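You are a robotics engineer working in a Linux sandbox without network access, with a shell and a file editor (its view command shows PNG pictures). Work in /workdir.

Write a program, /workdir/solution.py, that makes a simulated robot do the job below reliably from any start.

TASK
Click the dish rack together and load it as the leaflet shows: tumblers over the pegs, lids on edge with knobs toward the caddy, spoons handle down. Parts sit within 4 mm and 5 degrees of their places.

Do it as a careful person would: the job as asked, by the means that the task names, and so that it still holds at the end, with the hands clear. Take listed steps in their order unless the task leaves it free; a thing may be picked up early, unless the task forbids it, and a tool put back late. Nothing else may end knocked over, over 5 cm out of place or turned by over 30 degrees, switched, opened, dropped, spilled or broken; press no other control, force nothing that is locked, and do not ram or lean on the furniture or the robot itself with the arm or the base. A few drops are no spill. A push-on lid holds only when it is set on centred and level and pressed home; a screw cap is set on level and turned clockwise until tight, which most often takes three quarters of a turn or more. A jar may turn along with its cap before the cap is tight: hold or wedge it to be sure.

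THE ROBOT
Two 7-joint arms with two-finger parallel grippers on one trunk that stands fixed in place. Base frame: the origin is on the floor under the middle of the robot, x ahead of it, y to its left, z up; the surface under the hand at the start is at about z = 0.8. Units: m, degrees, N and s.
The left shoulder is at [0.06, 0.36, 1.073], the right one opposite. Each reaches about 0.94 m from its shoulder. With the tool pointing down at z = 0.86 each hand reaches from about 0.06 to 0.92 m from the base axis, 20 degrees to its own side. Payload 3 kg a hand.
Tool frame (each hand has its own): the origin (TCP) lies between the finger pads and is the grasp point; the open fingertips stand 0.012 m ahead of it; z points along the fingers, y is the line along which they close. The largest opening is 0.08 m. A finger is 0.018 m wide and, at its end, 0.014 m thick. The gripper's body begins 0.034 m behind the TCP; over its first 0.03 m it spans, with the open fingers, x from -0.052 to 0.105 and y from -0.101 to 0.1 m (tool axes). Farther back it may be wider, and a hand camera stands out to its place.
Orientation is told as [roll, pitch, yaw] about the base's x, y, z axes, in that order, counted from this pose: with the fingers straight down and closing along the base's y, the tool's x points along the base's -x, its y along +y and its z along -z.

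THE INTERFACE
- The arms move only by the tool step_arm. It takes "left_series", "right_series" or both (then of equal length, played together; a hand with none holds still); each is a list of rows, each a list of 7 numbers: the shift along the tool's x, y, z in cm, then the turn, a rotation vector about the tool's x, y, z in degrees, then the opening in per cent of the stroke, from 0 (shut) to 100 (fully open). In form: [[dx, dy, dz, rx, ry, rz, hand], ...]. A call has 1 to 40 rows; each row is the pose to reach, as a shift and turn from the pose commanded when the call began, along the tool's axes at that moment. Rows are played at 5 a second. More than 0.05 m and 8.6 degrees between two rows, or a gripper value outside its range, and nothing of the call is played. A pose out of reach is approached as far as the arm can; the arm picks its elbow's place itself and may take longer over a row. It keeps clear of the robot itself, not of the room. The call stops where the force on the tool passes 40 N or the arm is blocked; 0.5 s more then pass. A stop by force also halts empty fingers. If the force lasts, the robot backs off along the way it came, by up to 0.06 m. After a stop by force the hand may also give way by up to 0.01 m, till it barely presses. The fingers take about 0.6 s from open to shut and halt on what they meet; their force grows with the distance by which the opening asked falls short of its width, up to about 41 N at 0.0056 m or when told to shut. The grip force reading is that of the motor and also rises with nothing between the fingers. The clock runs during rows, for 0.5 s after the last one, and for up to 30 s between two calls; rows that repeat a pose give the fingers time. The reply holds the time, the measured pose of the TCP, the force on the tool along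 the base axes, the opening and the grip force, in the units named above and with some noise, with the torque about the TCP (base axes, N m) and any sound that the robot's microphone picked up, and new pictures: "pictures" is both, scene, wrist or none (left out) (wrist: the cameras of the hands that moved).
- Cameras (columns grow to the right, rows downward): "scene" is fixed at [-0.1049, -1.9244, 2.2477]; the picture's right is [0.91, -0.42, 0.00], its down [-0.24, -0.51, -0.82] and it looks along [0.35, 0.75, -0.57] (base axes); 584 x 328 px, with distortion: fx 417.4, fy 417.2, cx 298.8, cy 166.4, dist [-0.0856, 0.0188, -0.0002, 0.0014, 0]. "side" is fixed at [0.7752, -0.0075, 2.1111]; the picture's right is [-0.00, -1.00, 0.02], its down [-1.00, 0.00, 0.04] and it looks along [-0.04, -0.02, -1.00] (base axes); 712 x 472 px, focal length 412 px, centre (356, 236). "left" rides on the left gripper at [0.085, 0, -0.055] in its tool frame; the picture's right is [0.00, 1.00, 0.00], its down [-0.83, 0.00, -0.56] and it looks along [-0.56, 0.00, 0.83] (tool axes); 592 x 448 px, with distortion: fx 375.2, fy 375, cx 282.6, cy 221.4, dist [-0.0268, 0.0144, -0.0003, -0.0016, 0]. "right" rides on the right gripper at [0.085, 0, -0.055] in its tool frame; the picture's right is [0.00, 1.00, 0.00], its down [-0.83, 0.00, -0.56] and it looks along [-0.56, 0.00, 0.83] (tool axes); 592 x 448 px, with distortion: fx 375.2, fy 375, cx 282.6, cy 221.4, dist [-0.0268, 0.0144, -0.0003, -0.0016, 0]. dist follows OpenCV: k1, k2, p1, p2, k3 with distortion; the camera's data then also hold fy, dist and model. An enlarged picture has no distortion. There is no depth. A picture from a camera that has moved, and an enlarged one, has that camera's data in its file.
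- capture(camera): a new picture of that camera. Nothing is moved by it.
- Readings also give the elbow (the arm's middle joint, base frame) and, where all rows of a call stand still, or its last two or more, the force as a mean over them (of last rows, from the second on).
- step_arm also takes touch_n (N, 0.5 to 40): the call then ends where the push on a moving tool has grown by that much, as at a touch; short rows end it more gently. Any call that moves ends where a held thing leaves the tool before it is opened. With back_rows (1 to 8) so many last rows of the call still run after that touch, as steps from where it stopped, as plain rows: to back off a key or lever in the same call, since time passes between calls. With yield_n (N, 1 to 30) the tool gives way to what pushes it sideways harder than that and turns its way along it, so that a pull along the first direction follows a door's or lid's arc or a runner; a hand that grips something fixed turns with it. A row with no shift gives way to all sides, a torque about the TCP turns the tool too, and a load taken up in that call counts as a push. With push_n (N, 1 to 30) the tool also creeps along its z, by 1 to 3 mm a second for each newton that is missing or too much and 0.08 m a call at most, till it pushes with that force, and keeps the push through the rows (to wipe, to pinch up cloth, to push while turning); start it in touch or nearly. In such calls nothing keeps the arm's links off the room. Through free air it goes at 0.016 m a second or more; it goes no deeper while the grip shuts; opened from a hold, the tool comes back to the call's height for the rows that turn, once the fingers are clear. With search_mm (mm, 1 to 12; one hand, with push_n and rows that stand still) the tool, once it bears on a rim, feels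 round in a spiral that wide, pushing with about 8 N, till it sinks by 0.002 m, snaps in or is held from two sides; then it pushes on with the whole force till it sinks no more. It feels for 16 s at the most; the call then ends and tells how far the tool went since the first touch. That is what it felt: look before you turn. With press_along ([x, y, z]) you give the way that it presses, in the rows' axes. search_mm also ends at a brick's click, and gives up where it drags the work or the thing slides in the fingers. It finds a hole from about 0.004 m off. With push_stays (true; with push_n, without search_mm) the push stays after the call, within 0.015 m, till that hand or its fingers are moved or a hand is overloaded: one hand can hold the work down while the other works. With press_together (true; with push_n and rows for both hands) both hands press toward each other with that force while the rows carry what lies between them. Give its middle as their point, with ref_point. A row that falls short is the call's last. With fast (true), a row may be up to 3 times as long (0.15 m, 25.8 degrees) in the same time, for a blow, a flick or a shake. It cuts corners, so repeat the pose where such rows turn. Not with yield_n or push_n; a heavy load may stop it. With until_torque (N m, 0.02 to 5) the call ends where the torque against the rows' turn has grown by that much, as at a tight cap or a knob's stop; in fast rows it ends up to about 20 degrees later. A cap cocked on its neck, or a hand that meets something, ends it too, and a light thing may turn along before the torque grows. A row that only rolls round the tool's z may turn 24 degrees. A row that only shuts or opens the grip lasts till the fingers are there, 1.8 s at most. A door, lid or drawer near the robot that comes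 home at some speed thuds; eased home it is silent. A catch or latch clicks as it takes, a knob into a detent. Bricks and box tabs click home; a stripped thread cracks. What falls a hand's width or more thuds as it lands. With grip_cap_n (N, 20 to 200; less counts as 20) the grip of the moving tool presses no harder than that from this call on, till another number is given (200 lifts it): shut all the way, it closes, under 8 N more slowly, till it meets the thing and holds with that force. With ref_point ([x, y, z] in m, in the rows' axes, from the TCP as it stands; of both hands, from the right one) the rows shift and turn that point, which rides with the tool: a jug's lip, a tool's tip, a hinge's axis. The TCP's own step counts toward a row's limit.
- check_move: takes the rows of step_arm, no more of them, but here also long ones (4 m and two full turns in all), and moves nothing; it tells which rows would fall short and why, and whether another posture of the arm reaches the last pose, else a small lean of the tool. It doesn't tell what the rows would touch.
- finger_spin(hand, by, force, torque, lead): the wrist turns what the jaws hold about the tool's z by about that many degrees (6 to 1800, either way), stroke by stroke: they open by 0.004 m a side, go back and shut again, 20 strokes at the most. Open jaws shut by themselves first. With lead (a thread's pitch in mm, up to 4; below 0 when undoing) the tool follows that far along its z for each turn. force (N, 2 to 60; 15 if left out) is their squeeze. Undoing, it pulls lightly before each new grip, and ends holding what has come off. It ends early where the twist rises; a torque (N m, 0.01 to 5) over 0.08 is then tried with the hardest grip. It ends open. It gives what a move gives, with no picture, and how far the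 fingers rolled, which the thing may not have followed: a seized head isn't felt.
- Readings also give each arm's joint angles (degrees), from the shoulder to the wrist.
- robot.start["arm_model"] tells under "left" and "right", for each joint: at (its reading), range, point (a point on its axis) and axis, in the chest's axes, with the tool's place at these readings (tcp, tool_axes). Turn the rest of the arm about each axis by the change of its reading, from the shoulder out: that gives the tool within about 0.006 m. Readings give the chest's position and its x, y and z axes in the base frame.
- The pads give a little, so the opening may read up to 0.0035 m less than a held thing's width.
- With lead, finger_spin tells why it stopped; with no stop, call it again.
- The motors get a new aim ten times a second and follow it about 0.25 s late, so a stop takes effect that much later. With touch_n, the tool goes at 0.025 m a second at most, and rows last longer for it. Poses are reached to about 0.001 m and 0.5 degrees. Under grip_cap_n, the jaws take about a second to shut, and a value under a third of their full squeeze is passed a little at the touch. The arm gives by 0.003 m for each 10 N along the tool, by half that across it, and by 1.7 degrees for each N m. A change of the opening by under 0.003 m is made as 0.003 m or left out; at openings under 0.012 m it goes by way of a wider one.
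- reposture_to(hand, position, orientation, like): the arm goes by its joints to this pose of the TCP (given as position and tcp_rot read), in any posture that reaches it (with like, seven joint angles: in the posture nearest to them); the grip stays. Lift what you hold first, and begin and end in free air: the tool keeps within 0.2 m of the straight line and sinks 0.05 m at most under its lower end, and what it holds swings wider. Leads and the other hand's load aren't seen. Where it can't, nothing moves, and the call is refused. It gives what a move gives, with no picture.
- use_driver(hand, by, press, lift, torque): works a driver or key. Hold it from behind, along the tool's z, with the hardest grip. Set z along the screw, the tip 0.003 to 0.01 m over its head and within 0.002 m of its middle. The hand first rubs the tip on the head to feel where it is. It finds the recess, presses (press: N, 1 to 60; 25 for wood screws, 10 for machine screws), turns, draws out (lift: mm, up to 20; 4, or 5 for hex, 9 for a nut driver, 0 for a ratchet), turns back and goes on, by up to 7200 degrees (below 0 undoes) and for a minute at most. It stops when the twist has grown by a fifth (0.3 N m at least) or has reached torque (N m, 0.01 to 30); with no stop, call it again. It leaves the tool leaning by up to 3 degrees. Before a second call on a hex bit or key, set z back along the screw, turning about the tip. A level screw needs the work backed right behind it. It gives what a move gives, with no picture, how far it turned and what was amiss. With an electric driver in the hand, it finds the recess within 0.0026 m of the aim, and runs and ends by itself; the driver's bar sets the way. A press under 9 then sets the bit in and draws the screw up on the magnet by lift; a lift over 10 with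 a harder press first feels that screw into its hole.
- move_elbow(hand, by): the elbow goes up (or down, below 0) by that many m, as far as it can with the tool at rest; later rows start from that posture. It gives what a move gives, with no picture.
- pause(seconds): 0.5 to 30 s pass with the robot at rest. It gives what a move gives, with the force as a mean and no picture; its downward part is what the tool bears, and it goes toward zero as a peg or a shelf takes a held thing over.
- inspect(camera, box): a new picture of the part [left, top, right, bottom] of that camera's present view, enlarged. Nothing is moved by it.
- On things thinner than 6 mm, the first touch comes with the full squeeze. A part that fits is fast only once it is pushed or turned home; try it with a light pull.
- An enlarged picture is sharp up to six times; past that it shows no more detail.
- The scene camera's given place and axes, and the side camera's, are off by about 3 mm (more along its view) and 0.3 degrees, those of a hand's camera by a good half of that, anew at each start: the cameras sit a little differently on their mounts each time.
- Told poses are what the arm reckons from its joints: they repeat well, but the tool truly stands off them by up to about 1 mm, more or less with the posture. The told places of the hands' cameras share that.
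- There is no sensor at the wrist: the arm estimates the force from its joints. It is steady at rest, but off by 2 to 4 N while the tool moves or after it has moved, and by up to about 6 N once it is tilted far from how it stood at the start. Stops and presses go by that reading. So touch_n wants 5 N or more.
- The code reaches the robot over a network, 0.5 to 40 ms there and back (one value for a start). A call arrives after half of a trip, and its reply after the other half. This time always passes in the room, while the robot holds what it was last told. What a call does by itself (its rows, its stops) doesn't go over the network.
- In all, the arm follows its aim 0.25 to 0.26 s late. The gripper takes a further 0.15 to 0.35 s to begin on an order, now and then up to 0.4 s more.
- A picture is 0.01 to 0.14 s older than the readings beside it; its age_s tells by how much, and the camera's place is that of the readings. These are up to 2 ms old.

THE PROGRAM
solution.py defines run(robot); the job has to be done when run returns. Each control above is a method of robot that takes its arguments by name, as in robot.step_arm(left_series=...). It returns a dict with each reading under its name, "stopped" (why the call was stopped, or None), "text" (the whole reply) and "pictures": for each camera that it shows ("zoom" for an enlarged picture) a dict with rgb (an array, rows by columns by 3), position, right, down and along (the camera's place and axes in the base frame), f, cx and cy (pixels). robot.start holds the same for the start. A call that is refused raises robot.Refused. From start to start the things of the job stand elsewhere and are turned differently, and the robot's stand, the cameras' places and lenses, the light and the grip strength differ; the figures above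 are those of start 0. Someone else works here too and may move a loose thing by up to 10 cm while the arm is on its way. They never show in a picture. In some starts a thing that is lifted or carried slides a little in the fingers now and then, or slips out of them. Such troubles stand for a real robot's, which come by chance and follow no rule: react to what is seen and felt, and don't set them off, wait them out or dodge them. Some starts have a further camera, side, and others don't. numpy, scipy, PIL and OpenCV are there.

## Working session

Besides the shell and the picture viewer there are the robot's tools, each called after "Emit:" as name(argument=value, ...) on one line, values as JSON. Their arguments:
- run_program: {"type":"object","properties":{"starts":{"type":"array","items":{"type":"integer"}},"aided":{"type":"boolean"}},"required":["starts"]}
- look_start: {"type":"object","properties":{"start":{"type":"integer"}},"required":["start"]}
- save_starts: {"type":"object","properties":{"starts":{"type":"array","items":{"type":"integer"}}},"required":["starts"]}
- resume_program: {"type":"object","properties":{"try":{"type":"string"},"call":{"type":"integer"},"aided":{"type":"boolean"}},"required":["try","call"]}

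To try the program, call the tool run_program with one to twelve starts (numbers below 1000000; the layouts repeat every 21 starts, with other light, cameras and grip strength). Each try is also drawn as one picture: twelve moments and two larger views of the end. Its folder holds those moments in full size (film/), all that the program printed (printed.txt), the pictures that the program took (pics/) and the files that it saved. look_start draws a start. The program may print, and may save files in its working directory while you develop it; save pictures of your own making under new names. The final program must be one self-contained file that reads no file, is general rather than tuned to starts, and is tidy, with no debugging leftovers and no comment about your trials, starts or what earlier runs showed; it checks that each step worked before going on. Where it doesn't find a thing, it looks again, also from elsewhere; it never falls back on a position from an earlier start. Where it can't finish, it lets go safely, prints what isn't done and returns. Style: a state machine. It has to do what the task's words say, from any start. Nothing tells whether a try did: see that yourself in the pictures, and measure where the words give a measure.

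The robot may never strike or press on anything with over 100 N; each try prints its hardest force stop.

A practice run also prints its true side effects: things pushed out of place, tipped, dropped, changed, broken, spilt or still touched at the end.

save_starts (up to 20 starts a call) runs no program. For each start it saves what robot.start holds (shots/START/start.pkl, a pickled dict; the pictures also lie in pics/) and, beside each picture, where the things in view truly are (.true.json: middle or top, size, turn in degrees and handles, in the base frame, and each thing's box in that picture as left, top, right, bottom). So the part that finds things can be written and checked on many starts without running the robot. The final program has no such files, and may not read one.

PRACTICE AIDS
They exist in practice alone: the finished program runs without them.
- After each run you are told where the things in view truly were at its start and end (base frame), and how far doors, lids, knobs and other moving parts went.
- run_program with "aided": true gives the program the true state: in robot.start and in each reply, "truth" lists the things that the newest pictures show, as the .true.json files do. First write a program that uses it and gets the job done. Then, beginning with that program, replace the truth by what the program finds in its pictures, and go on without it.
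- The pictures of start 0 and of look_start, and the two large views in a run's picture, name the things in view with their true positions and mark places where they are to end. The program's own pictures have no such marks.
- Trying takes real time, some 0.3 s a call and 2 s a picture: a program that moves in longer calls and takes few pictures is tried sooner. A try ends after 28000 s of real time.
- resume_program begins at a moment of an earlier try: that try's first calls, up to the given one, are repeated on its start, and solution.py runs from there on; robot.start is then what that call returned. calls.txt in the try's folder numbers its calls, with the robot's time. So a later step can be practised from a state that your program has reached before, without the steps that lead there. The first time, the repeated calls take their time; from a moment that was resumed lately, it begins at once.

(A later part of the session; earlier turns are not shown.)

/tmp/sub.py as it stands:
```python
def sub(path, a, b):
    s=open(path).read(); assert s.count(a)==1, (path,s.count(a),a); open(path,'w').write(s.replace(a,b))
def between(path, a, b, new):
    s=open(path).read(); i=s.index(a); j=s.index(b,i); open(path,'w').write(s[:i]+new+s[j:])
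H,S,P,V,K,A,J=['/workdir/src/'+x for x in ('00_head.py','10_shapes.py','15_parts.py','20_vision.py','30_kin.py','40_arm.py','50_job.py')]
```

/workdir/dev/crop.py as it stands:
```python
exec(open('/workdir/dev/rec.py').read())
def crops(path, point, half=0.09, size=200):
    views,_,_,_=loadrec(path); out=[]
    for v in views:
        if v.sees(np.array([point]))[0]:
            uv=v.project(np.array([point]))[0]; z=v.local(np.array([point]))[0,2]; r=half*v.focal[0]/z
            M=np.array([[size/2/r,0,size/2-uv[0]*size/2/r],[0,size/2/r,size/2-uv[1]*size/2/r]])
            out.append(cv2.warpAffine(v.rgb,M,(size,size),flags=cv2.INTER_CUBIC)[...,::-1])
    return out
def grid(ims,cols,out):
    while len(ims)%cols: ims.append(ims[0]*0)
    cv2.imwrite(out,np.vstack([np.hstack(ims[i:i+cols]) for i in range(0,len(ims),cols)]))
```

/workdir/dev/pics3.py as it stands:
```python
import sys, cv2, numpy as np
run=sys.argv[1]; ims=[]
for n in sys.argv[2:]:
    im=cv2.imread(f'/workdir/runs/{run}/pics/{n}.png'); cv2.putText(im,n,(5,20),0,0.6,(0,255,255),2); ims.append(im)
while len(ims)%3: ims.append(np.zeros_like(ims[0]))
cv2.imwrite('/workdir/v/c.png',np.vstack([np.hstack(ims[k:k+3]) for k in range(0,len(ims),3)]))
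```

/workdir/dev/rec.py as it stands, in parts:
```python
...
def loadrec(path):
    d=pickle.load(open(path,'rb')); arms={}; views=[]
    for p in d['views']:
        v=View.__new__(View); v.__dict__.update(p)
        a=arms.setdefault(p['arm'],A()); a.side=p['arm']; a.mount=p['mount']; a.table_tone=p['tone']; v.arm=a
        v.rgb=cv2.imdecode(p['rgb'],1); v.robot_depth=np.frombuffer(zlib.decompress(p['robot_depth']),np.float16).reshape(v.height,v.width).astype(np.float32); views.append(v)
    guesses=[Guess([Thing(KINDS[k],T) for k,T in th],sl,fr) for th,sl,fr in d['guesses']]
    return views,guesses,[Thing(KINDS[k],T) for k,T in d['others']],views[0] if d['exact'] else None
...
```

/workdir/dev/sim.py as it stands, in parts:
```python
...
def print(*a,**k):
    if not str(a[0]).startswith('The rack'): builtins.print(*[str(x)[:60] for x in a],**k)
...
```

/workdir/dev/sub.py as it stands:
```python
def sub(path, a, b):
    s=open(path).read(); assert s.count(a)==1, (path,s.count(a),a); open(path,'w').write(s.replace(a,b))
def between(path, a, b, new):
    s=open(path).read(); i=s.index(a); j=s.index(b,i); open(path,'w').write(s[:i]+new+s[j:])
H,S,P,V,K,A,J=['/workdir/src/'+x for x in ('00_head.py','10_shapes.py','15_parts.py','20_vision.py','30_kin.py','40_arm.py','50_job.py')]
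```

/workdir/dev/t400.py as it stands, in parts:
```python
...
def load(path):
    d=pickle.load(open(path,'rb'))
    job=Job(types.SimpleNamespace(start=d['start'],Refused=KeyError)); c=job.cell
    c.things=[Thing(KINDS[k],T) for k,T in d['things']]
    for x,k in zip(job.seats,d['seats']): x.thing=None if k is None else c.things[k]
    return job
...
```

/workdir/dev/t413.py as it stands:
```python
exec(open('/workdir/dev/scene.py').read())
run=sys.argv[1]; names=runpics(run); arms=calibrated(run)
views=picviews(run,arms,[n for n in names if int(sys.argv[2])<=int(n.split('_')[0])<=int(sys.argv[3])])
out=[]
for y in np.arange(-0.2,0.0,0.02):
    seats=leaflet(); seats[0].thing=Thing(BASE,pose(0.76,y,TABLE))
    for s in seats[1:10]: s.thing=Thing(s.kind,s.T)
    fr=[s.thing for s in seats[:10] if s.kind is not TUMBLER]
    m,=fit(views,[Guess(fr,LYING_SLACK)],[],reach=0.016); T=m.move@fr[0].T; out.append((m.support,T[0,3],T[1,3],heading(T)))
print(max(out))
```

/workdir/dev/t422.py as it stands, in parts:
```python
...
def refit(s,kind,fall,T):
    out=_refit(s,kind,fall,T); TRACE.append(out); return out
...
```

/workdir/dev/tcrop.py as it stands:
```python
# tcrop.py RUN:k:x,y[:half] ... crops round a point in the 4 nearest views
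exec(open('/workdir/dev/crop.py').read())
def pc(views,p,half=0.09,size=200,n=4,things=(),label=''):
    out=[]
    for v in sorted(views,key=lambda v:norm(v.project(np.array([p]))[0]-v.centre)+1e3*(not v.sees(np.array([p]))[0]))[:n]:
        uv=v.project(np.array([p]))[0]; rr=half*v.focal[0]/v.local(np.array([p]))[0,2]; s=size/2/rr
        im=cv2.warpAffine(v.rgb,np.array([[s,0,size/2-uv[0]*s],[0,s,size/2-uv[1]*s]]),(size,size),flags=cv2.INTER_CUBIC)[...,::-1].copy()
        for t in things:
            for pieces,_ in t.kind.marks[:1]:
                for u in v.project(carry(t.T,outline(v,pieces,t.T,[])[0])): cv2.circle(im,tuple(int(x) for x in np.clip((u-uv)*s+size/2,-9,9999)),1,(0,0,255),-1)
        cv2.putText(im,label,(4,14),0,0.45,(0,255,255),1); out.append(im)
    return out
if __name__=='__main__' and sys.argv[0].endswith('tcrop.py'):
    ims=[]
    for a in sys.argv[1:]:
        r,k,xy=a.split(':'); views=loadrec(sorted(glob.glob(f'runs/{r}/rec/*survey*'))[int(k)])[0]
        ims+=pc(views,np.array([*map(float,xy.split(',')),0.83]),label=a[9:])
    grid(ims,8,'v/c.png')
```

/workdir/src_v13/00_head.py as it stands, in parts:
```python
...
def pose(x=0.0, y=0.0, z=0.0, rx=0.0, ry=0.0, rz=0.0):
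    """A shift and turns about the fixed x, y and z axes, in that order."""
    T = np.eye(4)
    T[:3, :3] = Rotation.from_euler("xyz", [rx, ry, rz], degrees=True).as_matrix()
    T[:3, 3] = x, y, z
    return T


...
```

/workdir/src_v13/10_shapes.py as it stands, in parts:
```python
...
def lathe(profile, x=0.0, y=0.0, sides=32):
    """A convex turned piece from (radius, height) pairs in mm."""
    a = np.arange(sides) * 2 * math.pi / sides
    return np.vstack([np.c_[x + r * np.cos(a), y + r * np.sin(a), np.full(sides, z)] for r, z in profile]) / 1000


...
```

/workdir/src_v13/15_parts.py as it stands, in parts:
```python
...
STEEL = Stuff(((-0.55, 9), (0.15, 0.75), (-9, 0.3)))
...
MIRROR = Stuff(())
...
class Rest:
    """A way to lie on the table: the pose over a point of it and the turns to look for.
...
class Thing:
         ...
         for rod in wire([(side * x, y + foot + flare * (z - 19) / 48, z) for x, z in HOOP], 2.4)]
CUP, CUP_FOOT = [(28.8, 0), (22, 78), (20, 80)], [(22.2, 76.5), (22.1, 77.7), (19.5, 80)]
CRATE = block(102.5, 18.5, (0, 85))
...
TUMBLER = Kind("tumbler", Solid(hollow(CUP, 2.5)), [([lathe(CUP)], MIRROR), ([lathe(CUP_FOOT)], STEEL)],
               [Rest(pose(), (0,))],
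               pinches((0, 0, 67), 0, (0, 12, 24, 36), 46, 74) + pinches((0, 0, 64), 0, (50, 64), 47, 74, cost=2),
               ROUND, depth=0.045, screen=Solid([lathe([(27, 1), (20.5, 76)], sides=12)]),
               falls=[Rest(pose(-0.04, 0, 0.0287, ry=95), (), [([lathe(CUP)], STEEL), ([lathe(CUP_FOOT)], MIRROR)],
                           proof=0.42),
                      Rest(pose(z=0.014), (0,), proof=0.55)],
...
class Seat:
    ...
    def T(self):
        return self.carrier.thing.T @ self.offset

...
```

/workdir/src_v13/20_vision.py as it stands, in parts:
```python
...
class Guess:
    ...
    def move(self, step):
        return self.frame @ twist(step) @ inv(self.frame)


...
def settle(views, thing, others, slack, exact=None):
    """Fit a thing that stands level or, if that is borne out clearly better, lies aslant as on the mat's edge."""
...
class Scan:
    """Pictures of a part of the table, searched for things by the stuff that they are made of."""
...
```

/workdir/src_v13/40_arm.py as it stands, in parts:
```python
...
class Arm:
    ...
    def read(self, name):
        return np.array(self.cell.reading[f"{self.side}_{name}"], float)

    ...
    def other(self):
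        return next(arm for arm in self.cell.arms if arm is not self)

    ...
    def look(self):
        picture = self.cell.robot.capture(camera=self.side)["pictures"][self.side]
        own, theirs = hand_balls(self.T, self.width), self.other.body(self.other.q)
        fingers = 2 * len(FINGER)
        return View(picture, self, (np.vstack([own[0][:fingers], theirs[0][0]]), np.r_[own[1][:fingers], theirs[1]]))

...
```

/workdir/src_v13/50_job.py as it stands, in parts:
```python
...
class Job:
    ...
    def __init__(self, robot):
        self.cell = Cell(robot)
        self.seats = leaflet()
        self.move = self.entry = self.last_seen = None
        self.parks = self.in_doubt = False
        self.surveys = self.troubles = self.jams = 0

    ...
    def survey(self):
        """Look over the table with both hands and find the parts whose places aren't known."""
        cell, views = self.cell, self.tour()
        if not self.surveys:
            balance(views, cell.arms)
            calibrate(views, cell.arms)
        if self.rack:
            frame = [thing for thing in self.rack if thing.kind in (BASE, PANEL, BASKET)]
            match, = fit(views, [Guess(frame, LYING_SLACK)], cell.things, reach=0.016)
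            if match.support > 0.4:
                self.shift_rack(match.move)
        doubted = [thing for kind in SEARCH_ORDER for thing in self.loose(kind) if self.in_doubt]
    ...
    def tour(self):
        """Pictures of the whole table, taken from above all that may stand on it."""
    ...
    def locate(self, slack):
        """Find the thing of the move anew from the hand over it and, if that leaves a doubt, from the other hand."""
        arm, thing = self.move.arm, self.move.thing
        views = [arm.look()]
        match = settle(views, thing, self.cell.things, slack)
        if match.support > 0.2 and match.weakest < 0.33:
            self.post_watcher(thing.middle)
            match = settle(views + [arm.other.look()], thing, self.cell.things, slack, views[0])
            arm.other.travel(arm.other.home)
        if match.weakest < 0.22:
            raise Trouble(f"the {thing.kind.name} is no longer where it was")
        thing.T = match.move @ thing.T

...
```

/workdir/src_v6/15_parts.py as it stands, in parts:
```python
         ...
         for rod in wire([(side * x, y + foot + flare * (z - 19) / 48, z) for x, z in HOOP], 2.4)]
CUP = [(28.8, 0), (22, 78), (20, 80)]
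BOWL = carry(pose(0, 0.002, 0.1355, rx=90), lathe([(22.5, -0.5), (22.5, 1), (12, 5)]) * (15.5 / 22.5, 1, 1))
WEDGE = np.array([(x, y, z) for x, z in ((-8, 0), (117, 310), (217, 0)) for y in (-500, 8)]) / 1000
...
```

```bash
cd /workdir && ls sv | grep new_ | wc -l; cat > dev/t425.py <<'E'
import os; os.environ['OMP_NUM_THREADS']=os.environ['OPENBLAS_NUM_THREADS']='1'
exec(open('/workdir/dev/tcrop.py').read().split("if __name__")[0])
cv2.setNumThreads(1)
fall=TUMBLER.falls[0]; M0=list(fall.marks[:2]); MOUTH=([lathe([(28.8,0),(28.7,1)])],MIRROR)
a,b=map(int,sys.argv[1].split('/')); todo=[]
for p in sorted(glob.glob('sv/new_0*.pkl')):
    r,k=p[7:-4].rsplit('_',1)
    things=[Thing(KINDS[n],T) for n,T in pickle.load(open(p,'rb'))]
    ly=[t for t in things if t.kind is TUMBLER and abs(t.T[2,2])<0.95]
    if ly and os.path.exists(f'runs/{r}/rec'): todo.append((r,int(k),things,ly[-1]))
print(len(todo),flush=True)
for r,k,things,tb in todo[a::b]:
    views=loadrec(sorted(glob.glob(f'runs/{r}/rec/*survey*'))[k])[0]; rest=[t for t in things if t is not tb]
    truth=[np.array(o['middle']) for v in views for o in getattr(v,'truth',[]) if 'middle' in o]
    mid=pose(z=0.04); flip=mid@pose(rx=180)@inv(mid); o=[]; sc=Scan(views,rest); res=[]
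    for marks in (M0,M0+[MOUTH]):
        fall.marks=marks; rr=[sc.refit(TUMBLER,fall,T) for T in (tb.T,tb.T@flip)]; res.append(rr)
        o.append(' '.join('%.2f/%d(%.0f)'%(p,l,(p-.25)*l) for p,l,t in rr)+' err %.1f'%(1000*min([norm(m-rr[0][2].middle) for m in truth],default=9)))
    print(f'{r}:{k}',R1(tb.middle),np.round(tb.T[:3,2],1),' | '.join(o),flush=True)
E
(python dev/t425.py 0/2 > /tmp/a.txt 2>&1 & python dev/t425.py 1/2 > /tmp/b.txt 2>&1; wait); sort /tmp/a.txt /tmp/b.txt
```

```text
155
031_start0:1 [658.3 -311.8 828.7] [ 0.4 -0.9 -0.1] 0.52/1037(275) 0.00/994(-248) err 9000.0 | 0.56/1315(403) 0.00/1244(-311) err 9000.0
031_start7:2 [750.5 -295.5 823.3] [ 1.   0.1 -0. ] 0.74/395(193) 0.00/594(-148) err 9000.0 | 0.81/684(382) 0.00/643(-161) err 9000.0
038_start0:1 [763.1 -420.0 829.3] [-0.1  1.  -0.1] 0.66/712(294) 0.00/626(-156) err 9000.0 | 0.70/883(395) 0.00/791(-198) err 9000.0
038_start0:2 [476.6 -95.6 824.8] [-1.  -0.2 -0.1] 0.71/834(384) 0.00/896(-224) err 9000.0 | 0.75/1099(548) 0.00/1088(-272) err 9000.0
038_start0:3 [465.3 -130.8 824.8] [-0.9 -0.5 -0.1] 0.70/786(351) 0.00/789(-197) err 9000.0 | 0.72/983(462) 0.00/989(-247) err 9000.0
038_start0:6 [532.8 -14.4 852.8] [-0.1  0.3 -0.9] 0.44/845(158) 0.00/1066(-266) err 9000.0 | 0.39/1383(188) 0.00/1360(-340) err 9000.0
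038_start10:1 [588.4 -340.9 826.2] [-0.6  0.8 -0.1] 0.68/943(410) 0.49/960(233) err 9000.0 | 0.72/1203(563) 0.45/1233(243) err 9000.0
038_start10:3 [720.6 -126.2 862.1] [ 0.  -0.7  0.7] 0.83/1023(590) 0.46/882(189) err 9000.0 | 0.80/1287(702) 0.39/1291(183) err 9000.0
038_start10:4 [630.0 -445.5 829.6] [-0.6 -0.8 -0.2] 0.44/505(97) 0.00/523(-131) err 9000.0 | 0.55/704(213) 0.00/610(-152) err 9000.0
038_start11:1 [723.4 -41.0 838.7] [-1.   0.1 -0.1] 0.60/961(335) 0.46/854(182) err 9000.0 | 0.62/1184(436) 0.46/1078(230) err 9000.0
038_start11:3 [723.3 -41.0 839.1] [-1.   0.1 -0.1] 0.63/765(289) 0.39/658(93) err 9000.0 | 0.67/921(384) 0.41/836(132) err 9000.0
038_start1:1 [541.8 -390.7 829.9] [-1.  -0.  -0.1] 0.66/490(200) 0.38/529(69) err 9000.0 | 0.62/667(249) 0.35/621(61) err 9000.0
038_start1:3 [542.3 -389.8 828.5] [-1.  -0.  -0.1] 0.61/569(206) 0.42/591(99) err 9000.0 | 0.62/715(264) 0.38/687(90) err 9000.0
038_start2:1 [548.4 -379.2 829.2] [-0.2 -1.  -0.1] 0.47/859(193) 0.33/930(75) err 9000.0 | 0.55/1130(341) 0.32/1114(76) err 9000.0
038_start2:3 [548.8 -379.2 829.7] [-0.2 -1.  -0.1] 0.54/772(223) 0.00/819(-205) err 9000.0 | 0.58/1077(355) 0.00/964(-241) err 9000.0
038_start3:4 [691.1 -321.8 827.0] [ 0.7  0.6 -0.2] 0.79/818(441) 0.00/901(-225) err 9000.0 | 0.80/1195(659) 0.00/1071(-268) err 9000.0
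038_start4:1 [620.3 -234.9 825.2] [-0.   1.  -0.1] 0.67/790(328) 0.00/910(-228) err 9000.0 | 0.72/1090(510) 0.00/1123(-281) err 9000.0
038_start4:4 [615.7 -173.1 825.6] [-0.3  0.9 -0.1] 0.69/964(421) 0.00/949(-237) err 9000.0 | 0.68/1253(545) 0.00/1267(-317) err 9000.0
038_start5:2 [567.3 -509.9 825.5] [-1.  -0.1 -0.1] 0.50/375(93) 0.42/398(67) err 9000.0 | 0.47/523(115) 0.00/472(-118) err 9000.0
038_start6:3 [557.6 -102.0 825.0] [ 0.5 -0.8 -0.1] 0.72/1011(474) 0.00/954(-238) err 9000.0 | 0.72/1277(598) 0.00/1227(-307) err 9000.0
038_start7:1 [618.8 -475.5 829.8] [ 0.5 -0.9 -0.1] 0.60/689(239) 0.00/651(-163) err 9000.0 | 0.65/888(356) 0.00/815(-204) err 9000.0
038_start7:3 [619.2 -476.0 828.9] [ 0.5 -0.9 -0.1] 0.50/373(92) 0.00/390(-98) err 9000.0 | 0.56/468(145) 0.42/466(79) err 9000.0
038_start7:6 [619.3 -475.9 828.7] [ 0.5 -0.9 -0.1] 0.59/447(152) 0.00/478(-120) err 9000.0 | 0.61/596(213) 0.00/577(-144) err 9000.0
038_start8:2 [560.6 -200.6 824.4] [-1.   0.1 -0.1] 0.70/443(201) 0.00/528(-132) err 9000.0 | 0.73/623(300) 0.00/603(-151) err 9000.0
038_start8:3 [614.7 -135.8 824.3] [-0.1 -1.  -0.1] 0.62/965(360) 0.00/1008(-252) err 9000.0 | 0.65/1307(521) 0.00/1275(-319) err 9000.0
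038_start8:6 [614.5 -135.6 824.5] [-0.1 -1.  -0.1] 0.56/997(310) 0.35/1028(100) err 9000.0 | 0.60/1356(471) 0.00/1305(-326) err 9000.0
038_start9:1 [555.8 -72.9 825.1] [ 1.  -0.2 -0.1] 0.70/824(371) 0.38/843(114) err 9000.0 | 0.68/1015(434) 0.37/1074(134) err 9000.0
038_start9:2 [768.0 -395.2 828.8] [ 0.2  1.  -0.1] 0.72/793(373) 0.00/753(-188) err 9000.0 | 0.75/1030(512) 0.00/927(-232) err 9000.0
038_start9:3 [577.3 -274.4 825.6] [ 1.   0.2 -0.1] 0.74/865(422) 0.00/925(-231) err 9000.0 | 0.73/1094(526) 0.00/1140(-285) err 9000.0
038_start9:4 [609.1 -286.1 825.1] [ 1.  -0.  -0.1] 0.83/842(490) 0.00/908(-227) err 9000.0 | 0.82/1131(646) 0.00/1115(-279) err 9000.0
042_start16:5 [427.5 141.7 838.5] [-0.3  0.6 -0.8] 0.44/304(57) 0.00/354(-88) err 9000.0 | 0.39/454(66) 0.41/432(70) err 9000.0
042_start20:1 [834.7 -144.3 839.3] [ 0.3 -1.  -0.1] 0.71/540(246) 0.52/510(137) err 9000.0 | 0.76/722(366) 0.55/592(178) err 9000.0
32
32
```

```bash
cd /workdir && python - <<'E'
exec(open('/workdir/dev/sub.py').read())
sub(P,'''CUP, CUP_FOOT = [(28.8, 0), (22, 78), (20, 80)], [(22.2, 76.5), (22.1, 77.7), (19.5, 80)]''',
'''CUP = [(28.8, 0), (22, 78), (20, 80)]
CUP_MOUTH, CUP_FOOT = [(28.8, 0), (28.7, 1)], [(22.2, 76.5), (22.1, 77.7), (19.5, 80)]''')
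sub(P,'''               falls=[Rest(pose(-0.04, 0, 0.0287, ry=95), (), [([lathe(CUP)], STEEL), ([lathe(CUP_FOOT)], MIRROR)],
                           proof=0.42),''','''               falls=[Rest(pose(-0.04, 0, 0.0287, ry=95), (),
                           [([lathe(CUP)], STEEL), ([lathe(CUP_MOUTH)], MIRROR), ([lathe(CUP_FOOT)], MIRROR)], 0.42),''')
sub(J,'''        self.parks = self.in_doubt = False
''','''        self.close_ups = []
        self.parks = self.in_doubt = False
''')
sub(J,'''cell, views = self.cell, self.tour()
''','''cell, views = self.cell, self.tour() + self.close_ups
''')
sub(J,'''        """Find the thing of the move anew from the hand over it and, if that leaves a doubt, from the other hand."""
        arm, thing = self.move.arm, self.move.thing
        views = [arm.look()]
''','''        """Find the thing of the move anew from the hand over it and, if that leaves a doubt, from the other hand.

        If a fallen thing doesn't lie as was thought, these pictures are kept for the next search.
        """
        arm, thing = self.move.arm, self.move.thing
        views, self.close_ups = [arm.look()], []
''')
sub(J,'''            match = settle(views + [arm.other.look()], thing, self.cell.things, slack, views[0])
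''','''            views.append(arm.other.look())
            match = settle(views, thing, self.cell.things, slack, views[0])
''')
sub(J,'''        if match.weakest < 0.22:
            raise''','''        if match.weakest < 0.22:
            self.close_ups = views if thing.fallen else []
            raise''')
E
cat dev/t404.py; cat runs/060_start348/printed.txt; ls runs/060_start348/pics | grep png | sort -n | tail -130 | tr '\n' ' '
```

```text
# lean of the lids in the pictures of a clean run: t404.py RUN x y yaw
exec(open('/workdir/dev/scene.py').read())
def leans(run,x,y,yaw):
    arms=calibrated(run); names=[n for n in runpics(run) if int(n.split('_')[0])>0]
    caps=[l.split() for l in open(f'runs/{run}/calls.txt') if 'capture' in l]
    seats=leaflet(); seats[0].thing=Thing(BASE,pose(x,y,TABLE,rz=yaw))
    for s in seats[1:]: s.thing=Thing(s.kind,s.T)
    pairs=[(k,a,b) for k,(a,b) in enumerate(zip(names,names[1:])) if int(b.split('_')[0])==int(a.split('_')[0])+1 and a.endswith('right')]
    for k,a,b in pairs[-30:]:
        views=picviews(run,arms,[a,b]); out=[]
        rack=[seats[9].thing]
        for s in seats[10:14]:
            res=[]
            for lean in s.leans[:2]:
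                T=s.T@lean
                for _ in range(2):
                    m,r=fit(views,[Guess([Thing(s.kind,T)],(0.002,0.002,0.002,4,4,4)),Guess(rack,RACK_SLACK)],[q.thing for q in seats[10:14] if q is not s],views[1]); T=m.move@T
                res.append((m.support,m.length,len(res),inv(r.move@s.T)@T))
            sup,n,_,D=max(res); out.append('%5.1f %s s%.2f'%(-math.degrees(math.asin(D[1,2])),R1(carry(D,s.kind.solid.middle)[1:]-s.kind.solid.middle[1:]),sup) if sup>0.55 and n>60 else ' '*23)
        print(caps[k][1],a,' | '.join(out))
if __name__=='__main__': leans(sys.argv[1],*map(float,sys.argv[2:5]))
grasp: the caddy has left the hand
grasp: the spoon has left the hand
The rack is clicked together and loaded.
331_left.png 332_right.png 336_right.png 339_right.png 349_right.png 350_left.png 352_right.png 353_left.png 360_right.png 361_left.png 365_right.png 367_right.png 377_right.png 378_left.png 380_right.png 381_left.png 387_right.png 388_left.png 392_right.png 395_right.png 405_right.png 406_left.png 408_right.png 409_left.png 416_right.png 417_left.png 421_right.png 423_right.png 432_right.png 433_left.png 436_right.png 437_left.png 443_right.png 444_left.png 447_left.png 449_left.png 459_left.png 460_right.png 462_right.png 463_left.png 465_right.png 466_left.png 480_right.png 481_left.png 483_right.png 484_left.png 490_right.png 491_left.png 495_left.png 497_left.png 509_left.png 511_left.png 513_left.png 515_left.png 517_left.png 519_left.png 521_left.png 523_left.png 527_right.png 530_right.png 532_right.png 534_right.png 536_right.png 538_right.png 542_left.png 544_left.png 556_left.png 557_right.png 559_left.png 560_right.png 566_left.png 567_right.png 573_right.png 575_right.png 586_right.png 587_left.png 589_right.png 590_left.png 596_right.png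 597_left.png 603_right.png 605_right.png 616_left.png 618_left.png 620_left.png 622_left.png 624_left.png 626_left.png 628_left.png 630_left.png 635_right.png 637_right.png 639_right.png 641_right.png 643_right.png 645_right.png 647_right.png 649_right.png 655_right.png 657_right.png 666_right.png 667_left.png 669_right.png 670_left.png 676_right.png 677_left.png 683_right.png 685_right.png 694_right.png 695_left.png 697_right.png 698_left.png 704_right.png 705_left.png 711_right.png 713_right.png 726_right.png 727_left.png 729_right.png 730_left.png 736_right.png 737_left.png 743_right.png 745_right.png 755_right.png 756_left.png 758_right.png 759_left.png 765_right.png 766_left.png 
```

```bash
cd /workdir && python dev/t413.py 060_start348 509 538
```

```text
(np.float64(0.5497057603946632), np.float64(0.7602053759783901), np.float64(-0.05075210323802969), 0.04447722335938024)
```

```bash
cd /workdir && python dev/t404.py 060_start348 0.7602 -0.0508 0.04
```

```text
441.8 360_right   0.9 [0.3 1.8] s0.71 |                         |                         |                        
464.6 377_right                         |                         |                         |                        
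468.2 380_right                         |                         |                         |                        
476.9 387_right                         |                         |                         |                        
503.2 405_right   1.3 [-0.6 2.6] s0.65 |   1.6 [-0.7 2.7] s0.56 |                         |                        
506.0 408_right   1.3 [-1.0 2.6] s0.64 |                         |                         |                        
515.6 416_right   1.3 [-0.5 3.0] s0.58 |   2.2 [0.1 2.4] s0.64 |                         |                        
538.1 432_right                         |   3.0 [-0.4 2.4] s0.64 |                         |                        
541.9 436_right                         |   2.7 [-0.9 2.5] s0.59 |                         |                        
550.9 443_right  10.6 [-5.0 7.1] s0.65 |  10.9 [-2.9 6.2] s0.62 |  10.3 [-3.1 2.8] s0.59 |                        
582.6 462_right                         |                         |                         |                        
584.6 465_right                         |                         |  12.5 [-3.4 2.8] s0.82 |                        
608.0 480_right  10.5 [-3.9 6.4] s0.60 |  11.2 [-4.0 6.2] s0.57 |                         |                        
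611.2 483_right  10.5 [-4.1 6.4] s0.67 |                         |                         |                        
620.0 490_right  10.5 [-4.0 6.3] s0.64 |  10.8 [-2.9 6.3] s0.56 |  10.9 [-3.1 2.7] s0.58 |                        
767.2 586_right                         |  10.2 [-4.4 6.2] s0.62 |                         |                        
768.7 589_right                         |                         |  10.8 [-4.0 2.5] s0.56 |   1.9 [-0.7 0.7] s0.62
777.6 596_right                         |                         |                         |                        
919.7 666_right                         |  10.0 [-4.2 6.9] s0.63 |                         |   1.0 [0.3 1.5] s0.57
920.9 669_right                         |  10.1 [-4.1 7.0] s0.57 |                         |   1.0 [-0.0 1.5] s0.65
930.2 676_right                         |  10.1 [-4.4 6.9] s0.58 |                         |                        
984.7 694_right                         |  10.8 [-4.4 6.2] s0.63 |                         |   1.2 [-0.2 1.4] s0.61
986.0 697_right                         |  10.8 [-4.2 6.3] s0.68 |                         |                        
995.0 704_right                         |  10.8 [-4.2 6.3] s0.73 |                         |                        
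1052.8 726_right                         |  10.5 [-4.7 6.5] s0.65 |  11.2 [-3.3 2.3] s0.64 |   1.2 [0.2 1.1] s0.57
1054.0 729_right                         |  10.4 [-5.1 6.4] s0.60 |  11.2 [-3.2 2.2] s0.60 |                        
1063.0 736_right                         |  10.5 [-4.4 6.5] s0.65 |                         |                        
1119.9 755_right                         |  10.9 [-4.7 6.0] s0.78 |  11.0 [-3.0 2.7] s0.59 |                        
1121.2 758_right                         |  11.0 [-4.9 5.6] s0.73 |  10.9 [-3.6 2.5] s0.61 |   1.5 [-0.8 1.3] s0.59
1130.1 765_right                         |  11.1 [-4.2 5.9] s0.75 |  11.1 [-2.7 2.4] s0.56 |                        
```

```bash
cd /workdir && awk '$2>530 && $2<625' runs/060_start348/calls.txt | tr '\n' ';'; python dev/pics3.py 060_start348 436_right 437_left 444_left 443_right 447_left 459_left 483_right 484_left 491_left
```

```text
386 531.9 s reposture_to;387 533.0 s reposture_to;388 534.8 s reposture_to;389 538.1 s reposture_to;390 538.1 s capture;391 538.2 s capture;392 541.9 s step_arm;393 541.9 s capture;394 541.9 s capture;395 544.7 s step_arm;396 547.1 s step_arm;397 548.0 s step_arm;398 549.5 s step_arm;399 550.9 s step_arm;400 550.9 s capture;401 550.9 s capture;402 561.2 s reposture_to;403 563.3 s reposture_to;404 563.3 s capture;405 565.3 s step_arm;406 565.3 s capture;407 567.4 s step_arm;408 568.5 s step_arm;409 569.2 s step_arm;410 570.3 s step_arm;411 571.9 s reposture_to;412 573.6 s reposture_to;413 576.2 s reposture_to;414 578.2 s reposture_to;415 578.2 s capture;416 578.2 s capture;417 582.6 s reposture_to;418 582.6 s capture;419 582.6 s capture;420 584.6 s step_arm;421 584.6 s capture;422 584.6 s capture;423 587.1 s step_arm;424 588.8 s step_arm;425 589.9 s step_arm;426 591.4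 s step_arm;427 593.0 s step_arm;428 595.5 s reposture_to;429 597.7 s reposture_to;430 601.1 s reposture_to;431 602.8 s reposture_to;432 604.7 s reposture_to;433 607.9 s reposture_to;434 608.0 s capture;435 608.0 s capture;436 611.2 s step_arm;437 611.2 s capture;438 611.2 s capture;439 614.0 s step_arm;440 616.4 s step_arm;441 617.4 s step_arm;442 618.9 s step_arm;443 620.0 s step_arm;444 620.0 s capture;445 620.1 s capture;
```

View /workdir/v/c.png

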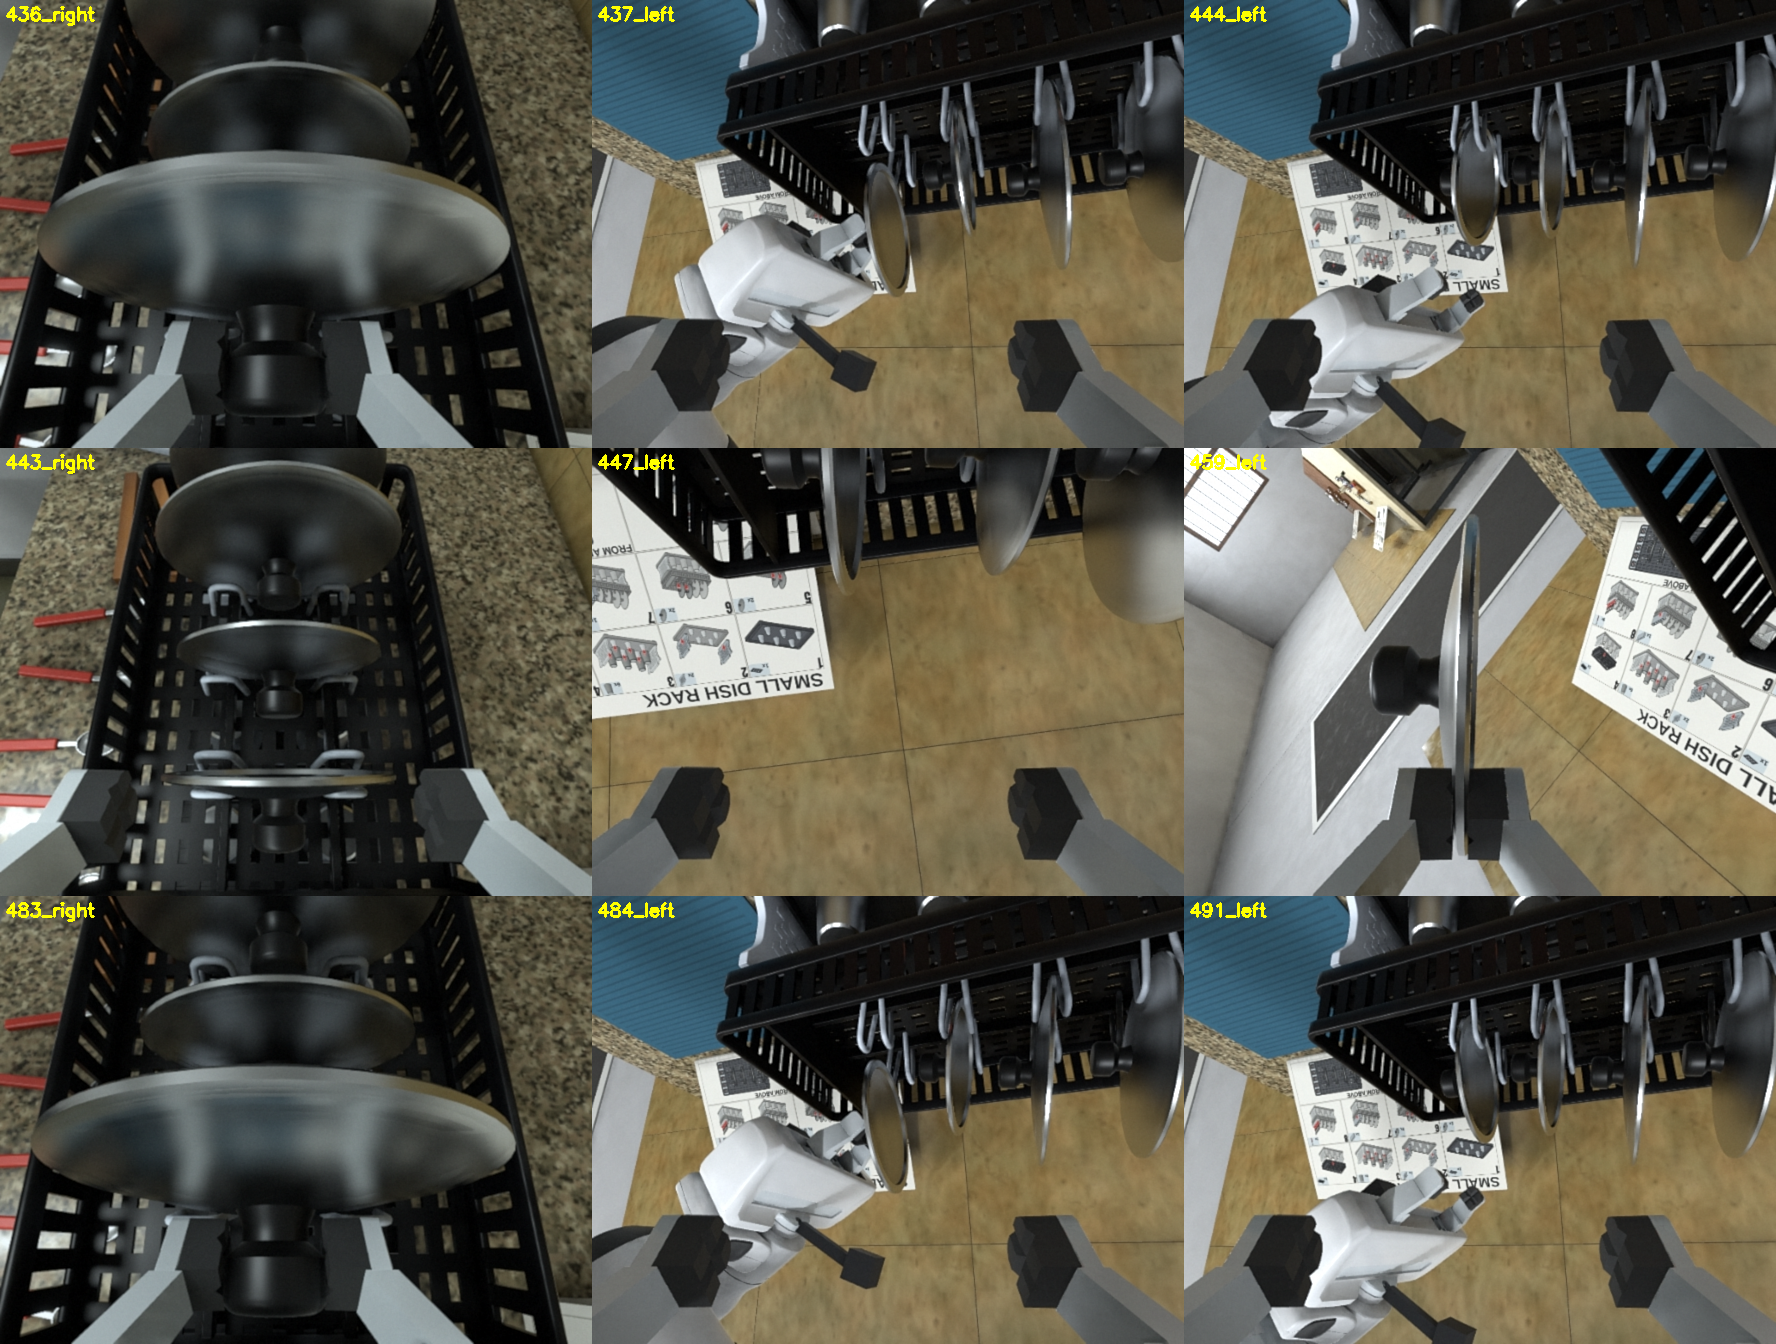

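```bash
cd /workdir && ls start0/pics shots/0/pics; python - <<'E'
import json,glob
for p in glob.glob('shots/0/pics/*side.true.json'):
    d=json.load(open(p))
    for o in (d if isinstance(d,list) else d.get('things',d)): print(json.dumps(o)[:260])
E
ls v | head -80; cat src/00_head.py | sed -n 1,45p
```

```text
shots/0/pics:
000_left.json
000_left.png
000_left.true.json
000_right.json
000_right.png
000_right.true.json
000_scene.json
000_scene.png
000_scene.true.json
000_side.json
000_side.png
000_side.true.json

start0/pics:
000_left.json
000_left.png
000_right.json
000_right.png
000_scene.json
000_scene.png
000_side.json
000_side.png
{"name": "rack base", "centre": [0.881, -0.001, 0.829], "size": [0.22, 0.36, 0.059], "yaw": -80.0, "tilt": 0, "foot_top_z": [0.8, 0.859], "box": [303, 123, 393, 249]}
{"name": "small tumbler", "centre": [0.469, -0.372, 0.844], "size": [0.058, 0.058, 0.08], "yaw": -93.0, "tilt": 180, "foot_top_z": [0.804, 0.884], "box": [455, 306, 478, 328]}
{"name": "small tumbler", "centre": [0.465, -0.477, 0.844], "size": [0.058, 0.058, 0.08], "yaw": -93.0, "tilt": 180, "foot_top_z": [0.804, 0.884], "box": [487, 308, 513, 330]}
{"name": "small tumbler", "centre": [0.46, -0.582, 0.844], "size": [0.058, 0.058, 0.08], "yaw": -93.0, "tilt": 180, "foot_top_z": [0.804, 0.884], "box": [520, 309, 547, 331]}
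{"name": "small tumbler", "centre": [0.564, -0.376, 0.844], "size": [0.058, 0.058, 0.08], "yaw": -93.0, "tilt": 180, "foot_top_z": [0.804, 0.884], "box": [456, 277, 480, 297]}
{"name": "small tumbler", "centre": [0.56, -0.481, 0.844], "size": [0.058, 0.058, 0.08], "yaw": -93.0, "tilt": 180, "foot_top_z": [0.804, 0.884], "box": [489, 278, 514, 299]}
{"name": "small tumbler", "centre": [0.555, -0.586, 0.844], "size": [0.058, 0.058, 0.08], "yaw": -93.0, "tilt": 180, "foot_top_z": [0.804, 0.884], "box": [521, 280, 549, 300]}
{"name": "rack basket", "centre": [0.877, 0.356, 0.837], "size": [0.22, 0.36, 0.075], "yaw": -93.0, "tilt": 0, "foot_top_z": [0.8, 0.875], "box": [190, 125, 272, 249]}
{"name": "large washed lid", "centre": [0.858, -0.404, 0.823], "size": [0.15, 0.15, 0.038], "yaw": -93.0, "tilt": 0, "foot_top_z": [0.804, 0.842], "box": [452, 170, 499, 218]}
{"name": "large washed lid", "centre": [0.85, -0.589, 0.823], "size": [0.15, 0.15, 0.038], "yaw": -93.0, "tilt": 0, "foot_top_z": [0.804, 0.842], "box": [509, 173, 556, 220]}
{"name": "small washed lid", "centre": [0.691, -0.432, 0.823], "size": [0.12, 0.12, 0.038], "yaw": -83.0, "tilt": 0, "foot_top_z": [0.804, 0.842], "box": [464, 228, 502, 265]}
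{"name": "small washed lid", "centre": [0.686, -0.594, 0.823], "size": [0.12, 0.12, 0.038], "yaw": 11.0, "tilt": 0, "foot_top_z": [0.804, 0.842], "box": [515, 229, 552, 267]}
{"name": "spoon caddy", "centre": [0.5, 0.463, 0.842], "size": [0.205, 0.037, 0.085], "yaw": 51.0, "tilt": 0, "foot_top_z": [0.8, 0.885], "box": [163, 283, 219, 339]}
{"name": "red-handled spoon", "centre": [0.528, 0.023, 0.805], "size": [0.031, 0.01, 0.158], "yaw": 96.0, "tilt": 90, "foot_top_z": [0.8, 0.81], "box": [335, 274, 346, 323]}
{"name": "red-handled spoon", "centre": [0.484, -0.047, 0.805], "size": [0.031, 0.01, 0.158], "yaw": 91.0, "tilt": 90, "foot_top_z": [0.8, 0.81], "box": [358, 287, 368, 336]}
{"name": "red-handled spoon", "centre": [0.545, -0.102, 0.805], "size": [0.031, 0.01, 0.158], "yaw": 94.0, "tilt": 90, "foot_top_z": [0.8, 0.81], "box": [374, 268, 384, 317]}
a.png
b.png
c.png
c5.png
c8.png
d.png
l60_0.jpg
l60_1.jpg
l75_0.jpg
l75_1.jpg
o7.png
rec.png
s0.png
sides.png
sv.png
top.png
tops.png
"""Click the dish rack together and load it in the order of its leaflet.

A state machine (class Job) runs the steps. Things are found in the pictures of the two hand
cameras by matching outlines of known parts; grips and paths are chosen against a model of the arms
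and of what stands on the table. Units: m, degrees, N. Poses are 4 x 4 matrices in the base frame.
"""
import functools
import itertools
import math
from dataclasses import dataclass, replace

import cv2
import numpy as np
from numpy.linalg import inv, norm
from scipy.linalg import eigvalsh
from scipy.ndimage import map_coordinates
from scipy.sparse.csgraph import dijkstra
from scipy.spatial import ConvexHull
from scipy.spatial.distance import cdist
from scipy.spatial.transform import Rotation

TABLE, TABLE_FRONT, TABLE_LEFT, TABLE_RIGHT = 0.8, 0.42, 0.5, -0.74
LEFT_WALL, BACK_WALL = 0.64, 1.17
FINGERTIP = 0.012


class Trouble(Exception):
    """A step can't go on as planned."""


# ---------------------------------------------------------------- geometry

def pose(x=0.0, y=0.0, z=0.0, rx=0.0, ry=0.0, rz=0.0):
    """A shift and turns about the fixed x, y and z axes, in that order."""
    T = np.eye(4)
    T[:3, :3] = Rotation.from_euler("xyz", [rx, ry, rz], degrees=True).as_matrix()
    T[:3, 3] = x, y, z
    return T


def twist(step):
    """The pose of a six-vector, or of each of a stack: a shift and a rotation vector in radians."""
    T = np.tile(np.eye(4), (*step.shape[:-1], 1, 1))
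    T[..., :3, :3] = Rotation.from_rotvec(step[..., 3:]).as_matrix()
    T[..., :3, 3] = step[..., :3]
```

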